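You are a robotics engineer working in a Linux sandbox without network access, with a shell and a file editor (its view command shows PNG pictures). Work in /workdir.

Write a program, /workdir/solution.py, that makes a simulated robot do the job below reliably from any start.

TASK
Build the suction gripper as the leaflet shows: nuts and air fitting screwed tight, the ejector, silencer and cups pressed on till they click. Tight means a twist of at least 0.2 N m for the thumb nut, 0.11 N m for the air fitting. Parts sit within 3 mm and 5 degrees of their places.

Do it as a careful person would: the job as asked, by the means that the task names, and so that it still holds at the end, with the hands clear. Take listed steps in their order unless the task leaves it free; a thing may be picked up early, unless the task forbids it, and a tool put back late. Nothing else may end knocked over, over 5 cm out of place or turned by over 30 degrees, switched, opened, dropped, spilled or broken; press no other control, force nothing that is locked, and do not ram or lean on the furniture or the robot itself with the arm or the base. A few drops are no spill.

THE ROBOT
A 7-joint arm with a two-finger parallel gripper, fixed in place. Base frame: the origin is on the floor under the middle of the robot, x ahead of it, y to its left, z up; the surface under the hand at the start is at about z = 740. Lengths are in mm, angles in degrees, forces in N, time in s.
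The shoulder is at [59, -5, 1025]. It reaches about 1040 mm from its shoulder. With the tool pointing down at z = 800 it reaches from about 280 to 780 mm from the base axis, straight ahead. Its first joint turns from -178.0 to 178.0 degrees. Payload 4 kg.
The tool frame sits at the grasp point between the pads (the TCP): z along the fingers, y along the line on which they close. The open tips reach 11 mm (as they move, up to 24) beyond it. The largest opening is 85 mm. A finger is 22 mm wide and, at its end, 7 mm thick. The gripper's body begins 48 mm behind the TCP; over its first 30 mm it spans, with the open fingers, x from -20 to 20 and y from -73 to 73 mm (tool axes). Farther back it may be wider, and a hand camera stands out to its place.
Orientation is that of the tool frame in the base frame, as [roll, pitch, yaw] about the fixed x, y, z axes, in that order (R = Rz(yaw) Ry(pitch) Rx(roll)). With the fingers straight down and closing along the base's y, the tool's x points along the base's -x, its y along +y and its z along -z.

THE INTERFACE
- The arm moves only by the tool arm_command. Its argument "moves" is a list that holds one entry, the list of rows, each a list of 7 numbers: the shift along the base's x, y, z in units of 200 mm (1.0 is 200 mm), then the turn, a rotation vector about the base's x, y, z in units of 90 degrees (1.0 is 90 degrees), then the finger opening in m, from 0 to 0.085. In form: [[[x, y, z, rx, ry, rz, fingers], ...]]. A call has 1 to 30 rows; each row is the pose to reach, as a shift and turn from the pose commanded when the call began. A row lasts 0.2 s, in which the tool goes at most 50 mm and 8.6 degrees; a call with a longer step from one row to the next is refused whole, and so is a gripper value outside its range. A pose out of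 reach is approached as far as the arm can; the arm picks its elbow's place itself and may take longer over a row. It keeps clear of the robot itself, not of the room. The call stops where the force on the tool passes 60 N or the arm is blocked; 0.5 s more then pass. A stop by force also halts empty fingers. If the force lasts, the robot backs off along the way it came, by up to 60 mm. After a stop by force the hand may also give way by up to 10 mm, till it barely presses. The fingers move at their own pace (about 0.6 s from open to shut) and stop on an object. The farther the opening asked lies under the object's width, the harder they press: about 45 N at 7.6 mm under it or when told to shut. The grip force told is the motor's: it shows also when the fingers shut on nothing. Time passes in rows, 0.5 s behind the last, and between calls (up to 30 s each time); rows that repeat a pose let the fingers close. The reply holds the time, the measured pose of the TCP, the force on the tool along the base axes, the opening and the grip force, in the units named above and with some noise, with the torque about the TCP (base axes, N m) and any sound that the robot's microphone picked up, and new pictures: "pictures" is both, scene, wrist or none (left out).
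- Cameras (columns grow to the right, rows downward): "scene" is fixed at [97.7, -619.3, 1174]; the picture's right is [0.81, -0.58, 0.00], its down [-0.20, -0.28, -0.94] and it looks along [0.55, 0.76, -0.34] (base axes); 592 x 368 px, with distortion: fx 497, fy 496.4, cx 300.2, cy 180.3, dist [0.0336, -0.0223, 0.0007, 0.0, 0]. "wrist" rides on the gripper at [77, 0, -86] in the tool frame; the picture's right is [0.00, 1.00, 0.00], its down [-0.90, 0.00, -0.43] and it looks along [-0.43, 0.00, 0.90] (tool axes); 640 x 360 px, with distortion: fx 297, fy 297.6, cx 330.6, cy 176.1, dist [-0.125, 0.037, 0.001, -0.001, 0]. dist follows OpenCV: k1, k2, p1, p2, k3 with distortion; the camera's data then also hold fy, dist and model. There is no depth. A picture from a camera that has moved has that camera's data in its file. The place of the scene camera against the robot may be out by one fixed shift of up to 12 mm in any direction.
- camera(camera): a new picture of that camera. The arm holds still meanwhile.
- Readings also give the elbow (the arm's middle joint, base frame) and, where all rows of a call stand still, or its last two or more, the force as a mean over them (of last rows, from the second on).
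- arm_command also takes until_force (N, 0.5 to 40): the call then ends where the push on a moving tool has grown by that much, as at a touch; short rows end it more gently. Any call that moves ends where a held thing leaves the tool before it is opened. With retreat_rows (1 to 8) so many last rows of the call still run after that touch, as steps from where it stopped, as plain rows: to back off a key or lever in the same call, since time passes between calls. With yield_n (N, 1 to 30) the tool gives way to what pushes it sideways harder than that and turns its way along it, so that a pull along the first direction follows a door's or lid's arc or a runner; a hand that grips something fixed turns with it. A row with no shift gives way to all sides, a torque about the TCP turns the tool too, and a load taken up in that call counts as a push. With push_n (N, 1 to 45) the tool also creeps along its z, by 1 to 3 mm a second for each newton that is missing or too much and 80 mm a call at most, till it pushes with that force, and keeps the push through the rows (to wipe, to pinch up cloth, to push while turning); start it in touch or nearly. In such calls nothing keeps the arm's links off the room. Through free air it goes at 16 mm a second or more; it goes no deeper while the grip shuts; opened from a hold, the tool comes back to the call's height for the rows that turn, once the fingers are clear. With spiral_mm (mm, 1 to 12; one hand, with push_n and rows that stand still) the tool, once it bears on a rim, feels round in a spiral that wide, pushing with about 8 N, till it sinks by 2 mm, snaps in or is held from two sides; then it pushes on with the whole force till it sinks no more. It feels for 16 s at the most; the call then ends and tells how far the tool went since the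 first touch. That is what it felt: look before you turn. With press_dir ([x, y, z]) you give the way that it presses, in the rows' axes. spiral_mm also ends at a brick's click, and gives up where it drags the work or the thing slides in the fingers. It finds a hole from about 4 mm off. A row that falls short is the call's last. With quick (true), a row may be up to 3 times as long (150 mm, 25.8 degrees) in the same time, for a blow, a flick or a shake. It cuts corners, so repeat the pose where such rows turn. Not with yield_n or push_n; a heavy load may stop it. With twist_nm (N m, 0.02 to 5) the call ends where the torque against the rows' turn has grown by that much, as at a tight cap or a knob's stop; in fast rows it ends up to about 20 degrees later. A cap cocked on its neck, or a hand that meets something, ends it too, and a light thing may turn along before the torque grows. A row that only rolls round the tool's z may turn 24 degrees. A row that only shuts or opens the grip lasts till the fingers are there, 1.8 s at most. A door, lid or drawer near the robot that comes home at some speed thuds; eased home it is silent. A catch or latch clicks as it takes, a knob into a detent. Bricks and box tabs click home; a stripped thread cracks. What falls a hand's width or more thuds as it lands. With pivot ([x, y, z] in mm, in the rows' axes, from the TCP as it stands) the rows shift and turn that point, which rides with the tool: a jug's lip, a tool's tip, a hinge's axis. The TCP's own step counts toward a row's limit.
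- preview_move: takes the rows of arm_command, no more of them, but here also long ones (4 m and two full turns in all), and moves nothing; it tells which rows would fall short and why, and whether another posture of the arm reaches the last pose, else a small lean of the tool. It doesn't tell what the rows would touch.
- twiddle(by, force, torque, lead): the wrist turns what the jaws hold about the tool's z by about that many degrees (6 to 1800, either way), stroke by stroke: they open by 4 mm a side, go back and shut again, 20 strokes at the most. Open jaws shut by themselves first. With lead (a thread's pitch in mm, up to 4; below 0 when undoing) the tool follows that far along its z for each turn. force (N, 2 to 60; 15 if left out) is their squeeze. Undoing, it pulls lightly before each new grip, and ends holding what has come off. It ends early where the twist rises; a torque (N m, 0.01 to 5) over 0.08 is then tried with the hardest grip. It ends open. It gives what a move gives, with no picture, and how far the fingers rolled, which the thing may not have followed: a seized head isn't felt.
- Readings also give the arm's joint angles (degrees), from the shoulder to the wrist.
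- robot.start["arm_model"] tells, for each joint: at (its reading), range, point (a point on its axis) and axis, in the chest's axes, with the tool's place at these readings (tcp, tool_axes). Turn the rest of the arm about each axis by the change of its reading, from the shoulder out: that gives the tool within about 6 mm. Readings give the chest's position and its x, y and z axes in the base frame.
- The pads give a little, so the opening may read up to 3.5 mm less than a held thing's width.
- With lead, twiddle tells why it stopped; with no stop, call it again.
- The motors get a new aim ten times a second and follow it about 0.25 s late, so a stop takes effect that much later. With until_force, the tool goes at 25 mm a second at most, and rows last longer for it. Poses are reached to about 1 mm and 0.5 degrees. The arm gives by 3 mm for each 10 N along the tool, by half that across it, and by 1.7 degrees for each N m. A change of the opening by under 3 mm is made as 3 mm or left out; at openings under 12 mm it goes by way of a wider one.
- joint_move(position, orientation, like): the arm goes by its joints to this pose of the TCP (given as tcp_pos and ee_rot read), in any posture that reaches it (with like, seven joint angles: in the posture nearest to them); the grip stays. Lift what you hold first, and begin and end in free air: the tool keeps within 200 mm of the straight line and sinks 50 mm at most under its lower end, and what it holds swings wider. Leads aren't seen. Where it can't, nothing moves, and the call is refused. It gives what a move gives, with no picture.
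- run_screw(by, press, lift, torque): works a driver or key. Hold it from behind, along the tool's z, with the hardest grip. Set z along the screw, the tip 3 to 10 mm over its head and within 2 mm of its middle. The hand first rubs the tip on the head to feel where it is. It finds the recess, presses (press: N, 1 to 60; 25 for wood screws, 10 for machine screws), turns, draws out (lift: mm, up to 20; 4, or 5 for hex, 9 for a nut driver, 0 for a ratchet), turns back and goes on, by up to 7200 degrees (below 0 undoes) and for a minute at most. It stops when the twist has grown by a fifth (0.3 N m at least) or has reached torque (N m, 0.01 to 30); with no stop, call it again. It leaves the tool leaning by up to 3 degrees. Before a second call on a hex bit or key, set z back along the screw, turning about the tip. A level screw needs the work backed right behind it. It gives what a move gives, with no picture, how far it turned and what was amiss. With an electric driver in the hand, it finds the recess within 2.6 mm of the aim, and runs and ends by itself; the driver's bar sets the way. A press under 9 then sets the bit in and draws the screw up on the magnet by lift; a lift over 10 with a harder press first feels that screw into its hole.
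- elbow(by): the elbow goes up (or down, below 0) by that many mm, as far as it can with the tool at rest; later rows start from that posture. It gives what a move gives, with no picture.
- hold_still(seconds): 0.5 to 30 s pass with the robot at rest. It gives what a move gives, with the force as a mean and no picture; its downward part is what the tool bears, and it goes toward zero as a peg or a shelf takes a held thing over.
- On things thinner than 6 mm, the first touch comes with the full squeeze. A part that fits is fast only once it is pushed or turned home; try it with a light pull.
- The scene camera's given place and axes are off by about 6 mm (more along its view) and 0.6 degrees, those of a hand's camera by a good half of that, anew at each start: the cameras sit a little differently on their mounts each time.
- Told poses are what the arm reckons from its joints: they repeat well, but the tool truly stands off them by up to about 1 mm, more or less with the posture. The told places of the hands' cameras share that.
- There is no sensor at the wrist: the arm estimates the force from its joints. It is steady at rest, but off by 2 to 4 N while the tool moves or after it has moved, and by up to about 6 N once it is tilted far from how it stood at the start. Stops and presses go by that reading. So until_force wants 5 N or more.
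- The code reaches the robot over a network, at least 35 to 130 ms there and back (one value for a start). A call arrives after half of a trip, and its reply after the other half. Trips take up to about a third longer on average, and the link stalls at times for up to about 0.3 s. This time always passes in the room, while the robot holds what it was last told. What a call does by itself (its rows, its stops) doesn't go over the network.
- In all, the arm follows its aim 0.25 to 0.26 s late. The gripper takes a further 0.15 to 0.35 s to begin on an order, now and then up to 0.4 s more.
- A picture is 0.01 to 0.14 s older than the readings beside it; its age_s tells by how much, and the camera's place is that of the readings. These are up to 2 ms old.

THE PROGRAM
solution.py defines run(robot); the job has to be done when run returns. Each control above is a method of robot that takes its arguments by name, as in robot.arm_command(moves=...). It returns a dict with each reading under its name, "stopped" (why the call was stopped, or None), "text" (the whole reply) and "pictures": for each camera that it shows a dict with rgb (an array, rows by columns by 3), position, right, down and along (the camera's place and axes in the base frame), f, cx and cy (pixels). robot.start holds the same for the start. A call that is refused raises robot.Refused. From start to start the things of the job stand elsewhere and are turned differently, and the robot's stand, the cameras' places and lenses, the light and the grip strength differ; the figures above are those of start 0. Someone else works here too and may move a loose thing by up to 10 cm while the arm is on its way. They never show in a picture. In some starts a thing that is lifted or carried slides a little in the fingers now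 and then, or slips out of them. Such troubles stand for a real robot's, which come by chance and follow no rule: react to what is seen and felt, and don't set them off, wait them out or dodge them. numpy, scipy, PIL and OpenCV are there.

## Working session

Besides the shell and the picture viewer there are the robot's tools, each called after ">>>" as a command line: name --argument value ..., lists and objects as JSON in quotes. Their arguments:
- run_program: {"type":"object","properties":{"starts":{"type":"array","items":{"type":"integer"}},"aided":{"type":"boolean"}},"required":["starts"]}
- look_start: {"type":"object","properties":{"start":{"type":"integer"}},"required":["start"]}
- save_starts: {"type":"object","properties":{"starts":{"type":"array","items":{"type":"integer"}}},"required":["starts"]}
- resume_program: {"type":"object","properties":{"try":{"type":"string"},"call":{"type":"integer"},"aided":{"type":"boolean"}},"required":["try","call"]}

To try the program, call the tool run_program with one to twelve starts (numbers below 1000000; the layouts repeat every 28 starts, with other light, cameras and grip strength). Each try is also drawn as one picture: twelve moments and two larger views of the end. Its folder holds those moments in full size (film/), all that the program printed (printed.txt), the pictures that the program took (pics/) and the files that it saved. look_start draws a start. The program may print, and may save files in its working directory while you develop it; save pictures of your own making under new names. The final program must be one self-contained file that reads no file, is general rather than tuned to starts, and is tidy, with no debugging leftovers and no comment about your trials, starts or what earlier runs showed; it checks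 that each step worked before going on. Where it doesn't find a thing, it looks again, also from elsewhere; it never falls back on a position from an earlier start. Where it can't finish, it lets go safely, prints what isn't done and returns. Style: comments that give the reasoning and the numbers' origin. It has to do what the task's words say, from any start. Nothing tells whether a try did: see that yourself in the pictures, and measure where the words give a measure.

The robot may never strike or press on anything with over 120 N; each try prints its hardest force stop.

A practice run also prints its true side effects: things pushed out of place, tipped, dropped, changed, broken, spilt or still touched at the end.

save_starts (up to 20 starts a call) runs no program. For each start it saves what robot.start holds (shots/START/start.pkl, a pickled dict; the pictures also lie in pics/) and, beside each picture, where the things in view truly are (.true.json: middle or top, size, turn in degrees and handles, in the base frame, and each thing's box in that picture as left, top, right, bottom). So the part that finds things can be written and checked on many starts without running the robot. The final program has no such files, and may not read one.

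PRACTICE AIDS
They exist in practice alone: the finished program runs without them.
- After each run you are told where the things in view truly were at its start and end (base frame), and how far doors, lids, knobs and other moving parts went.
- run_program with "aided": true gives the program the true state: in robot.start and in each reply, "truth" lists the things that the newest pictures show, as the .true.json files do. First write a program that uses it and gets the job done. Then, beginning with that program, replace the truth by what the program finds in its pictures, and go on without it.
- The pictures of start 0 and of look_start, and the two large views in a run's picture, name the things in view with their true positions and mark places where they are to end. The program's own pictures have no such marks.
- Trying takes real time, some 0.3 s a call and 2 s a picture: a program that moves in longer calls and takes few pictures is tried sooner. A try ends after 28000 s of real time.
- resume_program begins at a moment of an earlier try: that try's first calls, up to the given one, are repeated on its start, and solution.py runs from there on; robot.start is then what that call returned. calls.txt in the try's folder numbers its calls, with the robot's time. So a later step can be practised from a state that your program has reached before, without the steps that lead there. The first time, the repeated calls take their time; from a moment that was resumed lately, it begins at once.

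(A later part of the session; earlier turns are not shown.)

```bash
cd /workdir && ls && wc -l src/*.py && cat build.sh dev.sh
```

```text
__pycache__
build.sh
dev.sh
exp
pics
runs
shots
solution.py
src
start0
tmp
  111 src/10_geometry.py
  192 src/20_hand.py
  126 src/30_view.py
  165 src/40_slab.py
  256 src/50_part.py
  187 src/60_bench.py
  191 src/65_plan.py
  165 src/70_eyes.py
  162 src/80_fetch.py
  313 src/90_build.py
 1868 total
#!/bin/sh
# build.sh [extra files]: solution.py = src/*.py + extras
cd /workdir && cat src/*.py "$@" > solution.py && python3 -m py_compile solution.py && wc -l solution.py
#!/bin/sh
# dev.sh [first last [run]]: builds solution.py with the wrapper; with run, resumes at step `first` of runs/<run>
cd /workdir && python3 - "$@" <<'P'
import os,sys,glob,pickle,zlib,base64
a=sys.argv[1:]; cfg=''
if a: cfg=f"DEV.update(first={a[0]}, last={a[1]})\n"
if len(a)>2:
    raw=open(glob.glob(f'runs/{a[2]}*/state_{a[0]}.pkl')[0],'rb').read()
    cfg+=f"import zlib,base64\nDEV['resume']=zlib.decompress(base64.b64decode('{base64.b64encode(zlib.compress(raw)).decode()}'))\n"
    print('resume at call',pickle.loads(raw)[0])
open('solution.py','w').write(''.join(open(f).read() for f in sorted(glob.glob('src/*.py')))+open('exp/dev.py').read().replace('#CONFIG',cfg)+(open(os.environ['X']).read() if os.environ.get('X') else ''))
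P
python3 -m py_compile solution.py
```

```bash
cd /workdir && cat src/60_bench.py src/90_build.py
```

```text
# ---------------------------------------------------------------- the leaflet

class Seat:
    """Where a part goes on the manifold. `mouth` and `home` are the heights of the part's lower end
    over the manifold's top where it meets its seat and where it ends. `entry` is the range of depths
    under the mouth at which it stops in a light touch once it has found the seat; on the rim it stops
    higher. A thread is its pitch and the torque to ask for."""

    def __init__(self, kind, place, mouth, home, entry, thread=None, clicks=False, bottoms=True):
        self.kind, self.place, self.mouth, self.home = kind, place, mouth, home
        self.entry, self.thread, self.clicks, self.bottoms = entry, thread, clicks, bottoms

    def part(self, manifold):
        return Part(self.kind, manifold.at(self.place, self.home + self.kind.length / 2), UP)


# The leaflet's order; the plate goes on before the nuts. The torques are those of the task plus 0.1
# and 0.07 N m, since the arm's reading of them scatters by 0.05 N m.
SEATS = [*(Seat(FILTER, place, 0, -24, (3.6, 5), bottoms=False) for place in BORES),
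         *(Seat(STEM, place, 0, -9.5, (7, 12)) for place in BORES),
         *(Seat(NUT, place, 19, 10, (0.6, 4), thread=(1.25, 0.3)) for place in STUDS),
         Seat(FITTING, AIR_PORT, 0, -5, (0.6, 5), thread=(1.0, 0.18)),
         Seat(EJECTOR, VAC_PORT, 0, -22, (5.5, 20), clicks=True),
         Seat(SILENCER, VAC_PORT, 33, 24, (5.5, 11), clicks=True),
         *(Seat(CUP, place, 48, 39, (5.5, 12), clicks=True) for place in BORES)]


# ---------------------------------------------------------------- what is on the bench

def lying_flat(doubt):
    """The doubt about a slab that can only slide and turn on its base."""
    return doubt, doubt, 0.01, 0.01, 0.01, doubt


def under_plate(plate):
    """The manifold's frame from that of the plate on it."""
    return Frame(plate.to_base(-np.array(PLATE_HOME)), plate.axes)


class Bench:
    """All that the pictures have told about the things on the bench."""

    def __init__(self):
        self.board, self.manifold, self.plate = new_board(), new_manifold(), new_plate()
        self.loose, self.fitted = [], []
        self.mounted, self.clamped = [], False      # the seats that are filled; whether the plate is on
        self.clutter = None

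    @property
    def level(self):
        return self.board.frame.origin[2] - 10

    def plate_home(self):
        return Frame(self.manifold.frame.to_base(PLATE_HOME), self.manifold.frame.axes)

    def follow_manifold(self):
        """The manifold is loose, and what is fitted to it goes along."""
        self.fitted = [seat.part(self.manifold) for seat in self.mounted]
        if self.clamped:
            self.plate.frame = self.plate_home()

    def find_manifold(self, views, covers=(), least=0.55):
        """Follows small shifts of the manifold. Returns whether it was seen: a true fit has some
        70 % of the contour on edges, a false one 30 %."""
        manifold, before = self.manifold, self.manifold.frame
        covers = [*covers, *(part.surface(4) for part in self.fitted)]
        share, doubt, reaches = 0, 3, (5, 2.5, 1.2)
        if self.clamped:     # the plate hides much of the manifold, so it leads; it has 0.5 mm of play
            share = self.plate.fit(views, lying_flat(doubt), reaches, covers)
            manifold.frame, doubt, reaches = under_plate(self.plate.frame), 0.5, (1.5, 1.2)
        share = max(share, manifold.fit(views, lying_flat(doubt), reaches, covers + self.plate.bodies()))
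        if share < least:
            manifold.frame = before
        self.follow_manifold()
        return share >= least

    def search_manifold(self, views):
        """Finds the manifold after a larger move; under the plate, by that."""
        manifold, before = self.manifold, self.manifold.frame
        if self.clamped:
            self.plate.locate(views, before.origin, (260, 260), before.origin[2:] + 10, lying_flat(7))
            manifold.best_fit(map(under_plate, self.plate.frame.both_ways()), views, lying_flat(1), self.plate.bodies())
        else:
            manifold.locate(views, before.origin, (260, 260), before.origin[2:], lying_flat(7))
        self.follow_manifold()
        if self.find_manifold(views):
            return True
        manifold.frame = before
        self.follow_manifold()
        return False

    def over_manifold(self, point):
        return (np.abs(self.manifold.frame.to_local(point)[:2]) < self.manifold.half).all()

    def map_clutter(self, views):
        """Whatever is neither board nor bare bench in every view is some larger thing: the bin,
        the cloth, the leaflet. Its height is a guess that rises inwards like the leaflet's slope."""
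        grid = level_grid((0, 0), (420, 540), 3, -10)
        places = self.board.frame.to_base(grid)
        bare = np.any([view.at(cv2.blur(view.colour("bench"), (3, 3)), places) > 0.55 for view in views], 0)
        _, patches, sizes, _ = cv2.connectedComponentsWithStats(cv2.morphologyEx(bare.astype(np.uint8), cv2.MORPH_OPEN, disc(1)))
        bare = (patches > 0) & (sizes[patches, cv2.CC_STAT_AREA] > 300)  # not the green in drawings
        front = grid[:, 0, 0][np.argmax(bare.sum(1) > 100)]              # the bench ends here
        taken = ~bare & (grid[..., 0] > front + 6) & (np.abs(grid[..., :2]) > self.board.half + 6).any(-1)
        taken = cv2.morphologyEx(taken.astype(np.uint8), cv2.MORPH_OPEN, disc(6))   # drops the small parts
        inside = 3 * cv2.distanceTransform(taken, cv2.DIST_L2, 3)
        self.clutter = np.where(taken, np.minimum(70 + 1.2 * inside, 190), 0).astype(np.float32)

    def clutter_at(self, points):
        """How high the larger things may stand over the bench at these places."""
        cells = self.board.frame.to_local(points)[..., 1::-1] / 3 + np.array(self.clutter.shape[::-1]) // 2
        return sample(self.clutter, cells, cv2.INTER_NEAREST)

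    def find_parts(self, views, centre, radius):
        """Replaces what is known about the loose parts within a circle by what the views show.
        Returns all that they show there."""
        def within(point, extra=0):
            return norm((point - centre)[:2]) < radius + extra

        found = []
        for kind in KINDS:
            tried, fits = [], []
            for spot in colour_spots(kind, views, self.level + 2, self.level + 100):
                if (not within(spot, 30) or any(norm(spot - other) < kind.spot + 4 for other in tried)
                        or self.clutter_at(spot) > 95 or any(part.distance(spot) < 3 for part in self.fitted + found)):
                    continue
                tried.append(spot)
                near = sorted((view for view in views if view.sees(spot)), key=lambda view: norm(view.eye.origin - spot))
                fits.append(Fitter(kind, near[:4], self.ground(spot)).from_spot(spot))
            for part in sorted(fits, key=lambda part: -part.score):
                if part.score > kind.least_score and self.clutter_at(part.centre) < 85 and not any(
                        other.distance(part.centre) < 3 or part.distance(other.centre) < 3 for other in self.fitted + found):
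                    found.append(part)
        found = [part for part in found if within(part.centre)]
        known = [part for part in self.loose if not within(part.centre)
                 and all(norm(part.centre - other.centre) > 12 for other in found)]
        # The kit has no spares, so any more than the open seats take are illusions or have gone.
        ranked = sorted(found + known, key=lambda part: -part.score - 0.15 * (part in found))
        self.loose = [part for kind in KINDS for part in [part for part in ranked if part.kind is kind][:self.lacking(kind)]]
        return found

    def lacking(self, kind):
        return sum(seat.kind is kind and seat not in self.mounted for seat in SEATS)

    def ground(self, place):
        """What a loose part may rest on near a place."""
        return Relief(self, place, (80, 80), 1, self.fitted)


class Relief:
    """A height map of a piece of the bench."""

    def __init__(self, bench, centre, half, cell, parts, slabs=None, clutter=False):
        grid = level_grid(centre[:2], half, cell, bench.level)
        self.corner, self.cell, self.grid = grid[0, 0, :2], cell, grid
        self.heights = (bench.level + (bench.clutter_at(grid) if clutter else 0 * grid[..., 2])).astype(np.float32)
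        for slab in (bench.board, bench.manifold, bench.plate) if slabs is None else slabs:
            up = slab.frame.axes[:, 2]
            for box in slab.boxes:
                top = grid + UP * ((box[5] - (grid - slab.frame.origin) @ up) / up[2])[..., None]
                local = slab.frame.to_local(top)[..., :2]
                covered = ((local > box[[0, 2]]) & (local < box[[1, 3]])).all(-1)
                self.heights[covered] = np.maximum(self.heights, top[..., 2])[covered]
        for part in parts:
            points = part.surface(1.0)
            points = points[(np.abs(points[:, :2] - centre[:2]) < half).all(1)]
            layer = np.zeros_like(self.heights)
            np.maximum.at(layer, self.cells(points), points[:, 2])
            if len(points):
                self.heights = np.maximum(self.heights, cv2.morphologyEx(layer, cv2.MORPH_CLOSE, disc(part.kind.radius // cell + 1)))
        self.widened = {}

    def cells(self, points):
        return tuple(np.clip(((points[..., k] - self.corner[k]) / self.cell + 0.5).astype(np.int32), 0, size - 1)
                     for k, size in enumerate(self.heights.shape))

    def with_margin(self, margin):
        """The map with everything widened by a margin, or narrowed by one below 0."""
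        if margin not in self.widened:
            self.widened[margin] = (cv2.dilate if margin > 0 else cv2.erode)(self.heights, disc(abs(margin) / self.cell))
        return self.widened[margin]

    def rise(self, points, margin):
        """How far each set of points has to go up to be above the map."""
        return np.max(self.with_margin(margin)[self.cells(points)] - points[..., 2], -1)


# ---------------------------------------------------------------- building the gripper

HANDLE = 12.0        # the width of the plate's handle


def next_tap(taps):
    """Where to try next for a part that bore on its seat's rim at these offsets from the mouth.
    The seat is likely within 1.2 mm of where it was seen, not within 0.7 mm of a spot that was
    tried, and on the side where the part sank deepest into the chamfer."""
    spots = level_grid((0, 0), (3.3, 3.3), 0.3, 0).reshape(-1, 3)
    gaps, heights = norm((spots[:, None] - taps)[..., :2]), taps[:, 2]
    return spots[np.argmin(0.35 * norm(spots) ** 2 + 3 * np.exp(-(gaps / 0.7) ** 2).sum(1)
                           - 1.5 * np.minimum(gaps, 3) @ (heights - heights.mean()))]


class Builder(Fetcher):
    """Works through the leaflet. After any mishap it empties the hand, looks the work over and goes
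    on with the first step that is not done."""

    def __init__(self, robot):
        super().__init__(robot)
        self.troubled = self.checked = self.plate_lost = False
        self.pulls = 0
        self.tries = defaultdict(int)        # by purpose: how often each pose of the hand was tried

    def pick(self, purpose, costs):
        """The index of the cheapest pose. Each one gets dearer with use, so a new try differs."""
        index = np.argmin(np.minimum(costs, 300) + 3 * self.tries[purpose])
        self.tries[purpose] += np.arange(len(costs)) == index
        return index

    def next_step(self):
        bench = self.bench
        if bench.clutter is None:
            return self.take_stock,
        if self.troubled:
            return self.clear_up,
        seat = next((seat for seat in SEATS if seat not in bench.mounted), None)
        if seat is None:
            return None if self.checked else (self.audit,)
        if seat.kind not in (FILTER, STEM):
            if not bench.clamped:
                return self.fit_plate,
            if self.pulls < 3 and self.stretch(bench.manifold.frame, SEATS) > 0.98:
                return self.draw_near,
        return self.fit, seat

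    def build(self):
        for _ in range(70):                  # a job without mishaps takes 20 steps
            step = self.next_step()
            if step is None:
                return
            self.checked = False
            try:
                step[0](*step[1:])
            except Mishap as mishap:
                print(f"Mishap: {mishap}")
                self.troubled = self.bench.clutter is not None
        raise Unfinished("there were too many mishaps")

    def clear_up(self):
        bench = self.bench
        place = self.recover()
        if self.plate_lost:
            self.find_plate()
            off = norm(bench.plate.frame.origin - bench.plate_home().origin)
            bench.clamped = off < 2.5 and angle(bench.plate.frame.axes[:, 2], UP) < 1.5
            self.plate_lost = False
        self.audit()
        self.inspect(place, 330)
        self.troubled = False

    def audit(self):
        """Looks the work over from three sides and corrects the record of what is fitted."""
        bench = self.bench
        for distance in (250, 340, 420):
            views = self.look_round(bench.manifold.at((0, 0), 15), distance)
            if bench.find_manifold(views) or bench.search_manifold(views):
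                break
        else:
            raise Unfinished("the manifold is no longer found")
        record, found = list(bench.mounted), bench.find_parts(views, bench.manifold.frame.origin, 0.5 * distance)
        for index, seat in reversed(list(enumerate(SEATS))):
            if (any(later.place == seat.place and later in bench.mounted for later in SEATS[index + 1:])
                    or seat.kind in (FILTER, STEM) and bench.over_manifold(bench.plate.frame.origin)):
                continue                     # hidden under a later part or the plate
            mouth = bench.manifold.at(seat.place, seat.mouth)
            seen = np.nan_to_num([seat.part(bench.manifold).showing(view) for view in views])
            there = seen.max() > 0.15 and all(part.distance(mouth) > 4 for part in found if part.kind is seat.kind)
            if seat in bench.mounted and not there:
                bench.mounted.remove(seat)
            elif seat.kind is FILTER and seat not in bench.mounted and there and np.median(seen) > 0.15:
                bench.mounted.append(seat)   # it slipped out right over its bore
        if bench.mounted != record:
            bench.follow_manifold()
            bench.find_parts(views, bench.manifold.frame.origin, 0.5 * distance)
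        self.checked = True

    def stretch(self, manifold, seats):
        """How straight the arm has to be to hold an upright hand over these seats."""
        places = manifold.to_base([[*seat.place, seat.mouth + 45] for seat in seats])
        return self.arm.posture(places, hand_down(np.zeros(len(places))))[0].max()

    # ------------------------------------------------------------ the small parts

    def fit(self, seat):
        bench = self.bench
        # What is only set into its bore can be set in by a leaning hand, which reaches 80 mm farther.
        far = seat.kind in (FILTER, STEM) and self.stretch(bench.manifold.frame, [seat]) > 0.98
        self.fetch(seat.kind, 15.0 if far else 0.0)
        clicks = self.arm.clicks
        mouth, rot = self.hover(seat)
        # Push fits have little play, but a firmer touch lets their chamfers guide them.
        self.enter(mouth, rot, seat.entry, 12 if seat.clicks else 6, seat.bottoms)
        if seat.thread:
            self.screw(seat, mouth)
        if seat.clicks:
            self.press(seat, mouth, clicks)
        self.release(max(self.grasp.opening, self.arm.opening), 45, rest=2, picture=True)
        bench.mounted.append(seat)
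        bench.follow_manifold()
        if not bench.fitted[-1].showing(self.view()) > 0.25:
            self.audit()

    def hover(self, seat):
        """Carries the held part over its seat and looks where that is now. Returns the hand's pose
        at which the part is at the seat's mouth."""
        arm, bench, foot = self.arm, self.bench, self.held.at(0)
        rot = turns_that_align(self.held.axis, UP, heading(np.arange(0, 360, 15)))
        pos = bench.manifold.at(seat.place, seat.home if seat.bottoms else seat.mouth - seat.entry[1]) - rot @ foot
        room = Room(arm, bench, pos[0])
        cost = np.minimum(room.cost(pos, rot, self.grasp.width, self.grasp.opening), 99 + np.minimum(room.reach_cost(pos, rot), 99))
        rot = rot[self.pick(seat, cost + 0.004 * norm(turn_vector(rot @ arm.rot.T)))]
        self.carry(bench.manifold.at(seat.place, seat.mouth + 10) - rot @ foot, rot, rest=3, picture=True)
        # Little of the manifold shows from here, so the touch has the last word.
        if not bench.find_manifold([self.view()], [arm.tool.to_base(self.load)], least=0.4):
            raise Mishap("the manifold is not where it was")
        return bench.manifold.at(seat.place, seat.mouth) - rot @ foot, rot

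    def enter(self, mouth, rot, entry, force=6, bottoms=True):
        """Lowers what is held at one spot after another round a pose, until it gets as deep under
        it as `entry` says. What `bottoms` there is sent deeper, so that its stop is felt."""
        arm, aim, taps = self.arm, mouth, []
        for _ in range(18):
            arm.line([*aim[:2], arm.aim.origin[2]], rot)
            arm.line(aim - (entry[1] + 2 if bottoms else entry[1] - 0.5) * UP, rot, step=1.3, rest=2, until_force=force)
            self.check_grip()
            depth = mouth[2] - arm.pos[2]
            if arm.fell_short or depth < -4 or (bottoms and depth > entry[1]):
                break
            if depth > entry[0]:
                return
            taps.append(arm.pos - mouth)
            aim = mouth + next_tap(np.array(taps))
            arm.line([*arm.aim.origin[:2], max(mouth[2], arm.pos[2]) + 3], step=6)
        raise Mishap("the part does not find its seat")

    def screw(self, seat, mouth):
        """Turns the part until the twist rises. It is home only if that takes about the turns that
        the thread is long. The hand drifts during the strokes, so it is set back between calls."""
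        arm = self.arm
        pitch, torque = seat.thread
        start, turned, stalls = arm.aim.origin, 0.0, 0
        needed = 360 * (seat.mouth - seat.home - 2) / pitch
        self.held, self.load = None, np.zeros((0, 3))
        while turned < 1.5 * needed + 900 and stalls < 3:
            arm.call("twiddle", by=750, torque=torque, lead=pitch)
            arm.opening, reason = arm.width, arm.stopped or ""
            turned += arm.reply.get("fingers rolled", 0)
            if "torque asked" in reason and turned > 0.7 * needed:
                return
            stalls += bool(reason) or arm.reply.get("fingers rolled", 0) < 30
            arm.line([*start[:2], max(start[2] - pitch * turned / 360, mouth[2] - seat.mouth + seat.home)])
        if "torque asked" in reason:         # cocked on its thread: take it off again
            arm.call("twiddle", by=-min(turned + 360, 1800), lead=-pitch)
            arm.opening = 0.0
        raise Mishap("the thread does not take")

    def press(self, seat, mouth, clicks):
        """Pushes ever harder until the part clicks. Beyond 34 N it would slide in the fingers."""
        arm = self.arm
        for force in (14, 18, 22, 26, 30, 34):
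            if arm.clicks == clicks:
                arm.shift(0, rest=10, push_n=force)
                self.check_grip()
        arm.shift(0, rest=6, push_n=2)
        home = abs(mouth[2] - arm.pos[2] - (seat.mouth - seat.home)) < 3
        if arm.clicks == clicks and (arm.shift(4 * UP, step=0.7, rest=2, until_force=6) or not home):
            raise Mishap("the part does not click")

    # ------------------------------------------------------------ the plate

    def find_plate(self):
        bench, plate = self.bench, self.bench.plate
        heights = bench.level + np.array([20, 60, 100])       # on the board, on the manifold, on the stems
        for search in ["nearby", *SEARCHES, None]:
            views = [self.look(plate.frame.origin, np.array(way) * 200) for way in ((-0.38, -0.24, 1), (0.38, -0.24, 1))]
            before = plate.frame
            if plate.fit(views, (5, 5, 5, 10, 10, 5), (7, 5, 3, 2, 1.2)) > 0.6:
                return
            plate.frame = before
            if search == "nearby":
                plate.locate(self.look_round(before.origin, 380), before.origin, (240, 240), heights, PLATE_DOUBT)
            elif search:
                plate.locate(self.survey(*search), bench.board.frame.origin, (360, 480), heights, PLATE_DOUBT)
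        raise Unfinished("the plate was not found")

    def grip_handle(self):
        """Takes the handle by its long sides. The hand may slant along it, where the arm's reach or
        the room needs that at the plate or over the manifold."""
        arm, bench = self.arm, self.bench
        slants = np.repeat([0, -10, 10, -20, 20], 2)
        holds = hand_down(np.resize([0.0, 180.0], len(slants)), 0.0) @ turn(np.outer(slants, [0, 1, 0]))
        grips = np.outer(4 + 11 * np.abs(holds[:, 0, 2]), UP) - tip_reach(HANDLE) * holds[:, :, 2]

        def costs(frame):
            room = Room(arm, bench, frame.origin, leave_out=(bench.plate,))
            return room.cost(frame.to_base(grips), frame.axes @ holds, HANDLE, HANDLE + 12)

        plate, home = bench.plate.frame, bench.plate_home()
        there = np.minimum(np.minimum(*map(costs, home.both_ways())), 99)
        k = self.pick(bench.plate, costs(plate) + there + 0.2 * np.abs(slants))
        self.approach(Grasp(plate.to_base(grips[k]), plate.axes @ holds[k], HANDLE, HANDLE + 14, 0))
        self.shut()

    def fit_plate(self):
        arm, bench, plate = self.arm, self.bench, self.bench.plate
        self.find_plate()
        self.grip_handle()
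        taken_at, held = arm.aim, arm.tool.to_local_frame(plate.frame)
        faces = np.vstack([level_grid((0, 0), plate.half, 4, height).reshape(-1, 3) for height in (0, -6)])
        self.load, plate.frame = held.to_base(faces), Frame(np.zeros(3), np.eye(3))      # off the map
        try:
            arm.shift(15 * UP, step=6)
            self.lay_plate(held)
        except Mishap:
            if arm.width > 3:                # still in the hand: back to where it lay
                with suppress(Mishap):
                    arm.line([*arm.aim.origin[:2], max(arm.pos[2], bench.manifold.frame.origin[2] + 100)], step=5)
                    self.go(taken_at.origin + 25 * UP, taken_at.axes)
                    arm.line(taken_at.origin, step=2.5, until_force=7)
            plate.frame, self.plate_lost = arm.tool.to_base_frame(held), True
            raise
        bench.clamped = True
        bench.follow_manifold()
        self.release(HANDLE + 12, 60)

    def lay_plate(self, held):
        """Brings the plate over the stems' tips, looks at it and the manifold in one picture, and
        lowers it until it lies on the stems' flanges."""
        arm, bench = self.arm, self.bench
        manifold, in_hand = bench.manifold, new_plate()

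        def hand_poses(height):
            axes = np.array([way.axes for way in manifold.frame.both_ways()]) @ held.axes.T
            return manifold.at(PLATE_PLACE, height) - axes @ held.origin, axes

        pos, rot = hand_poses(64)
        way = Room(arm, bench, pos[0]).reach_cost(pos, rot).argmin()
        self.carry(pos[way], rot[way], rest=3, picture=True)
        view = self.view()
        in_hand.frame = arm.tool.to_base_frame(held)
        if in_hand.fit([view], (3, 3, 0.3, 1, 1, 2)) < 0.45 or not bench.find_manifold([view], in_hand.bodies(), least=0.4):
            raise Mishap("the plate or the manifold is not where it should be")
        # One picture tells the plate's place and yaw in the hand well, but not its tilt.
        held = arm.tool.to_local_frame(Frame(in_hand.frame.origin, yawed(in_hand.frame.yaw)))
        pos, rot = hand_poses(10)
        self.enter(pos[way] + 47 * UP, rot[way], (45, 50))

    def draw_near(self):
        """Screwing and pressing need an upright hand. Where that does not reach all seats, the manifold
        is drawn nearer by the plate's handle, as little as will do and where there is room."""
        arm, bench = self.arm, self.bench
        self.pulls += 1
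        before = bench.manifold.frame
        relief = Relief(bench, before.origin, (260, 260), 2, bench.loose, [bench.board])
        space = 2 * cv2.distanceTransform((np.abs(relief.heights - bench.level - 10) < 1.5).astype(np.uint8), cv2.DIST_L2, 5)
        base = level_grid((0, 0), bench.manifold.half + 1, 8, 0).reshape(-1, 3)

        def cost(step):
            gaps = np.hstack([space[relief.cells(before.nudged(share * step).to_base(base))] for share in (0.6, 1)])
            stretch = self.stretch(before.nudged(step), SEATS)
            return (norm(step) / 10 + 15 * ramp(gaps.min(), 12, 0) + 0.3 * np.sum(ramp(gaps, 25, 0) ** 2)
                    + 6 * ramp(stretch, 0.955, 0.978) + 400 * ramp(stretch, 0.978, 1.1))

        after = before.nudged(min((np.array([x, y, 0, 0, 0, yaw]) for x in range(-112, 1, 7) for y in range(-49, 50, 7)
                                   for yaw in range(-24, 25, 12)), key=cost))
        self.grip_handle()
        goal, held = after.to_base_frame(before.to_local_frame(arm.aim)), arm.tool.to_local_frame(before)
        arm.line(goal.origin, goal.axes, step=2.5, rest=2, until_force=25)
        after = arm.tool.to_base_frame(held)
        bench.manifold.frame = Frame([*after.origin[:2], before.origin[2]], yawed(after.yaw))
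        bench.follow_manifold()
        self.release(HANDLE + 12, 60)
        self.audit()


def run(robot):
    builder = Builder(robot)
    try:
        builder.build()
        print("The suction gripper is built.")
    except Unfinished as trouble:
        bench = builder.bench
        left = [seat.kind.name for seat in SEATS if seat not in bench.mounted] + ["plate"] * (not bench.clamped)
        print(f"Not finished, as {trouble}. Not fitted: {', '.join(left)}.")
    finally:
        with suppress(Mishap):
            if builder.grasp:
                builder.recover()
            builder.go_home()
```

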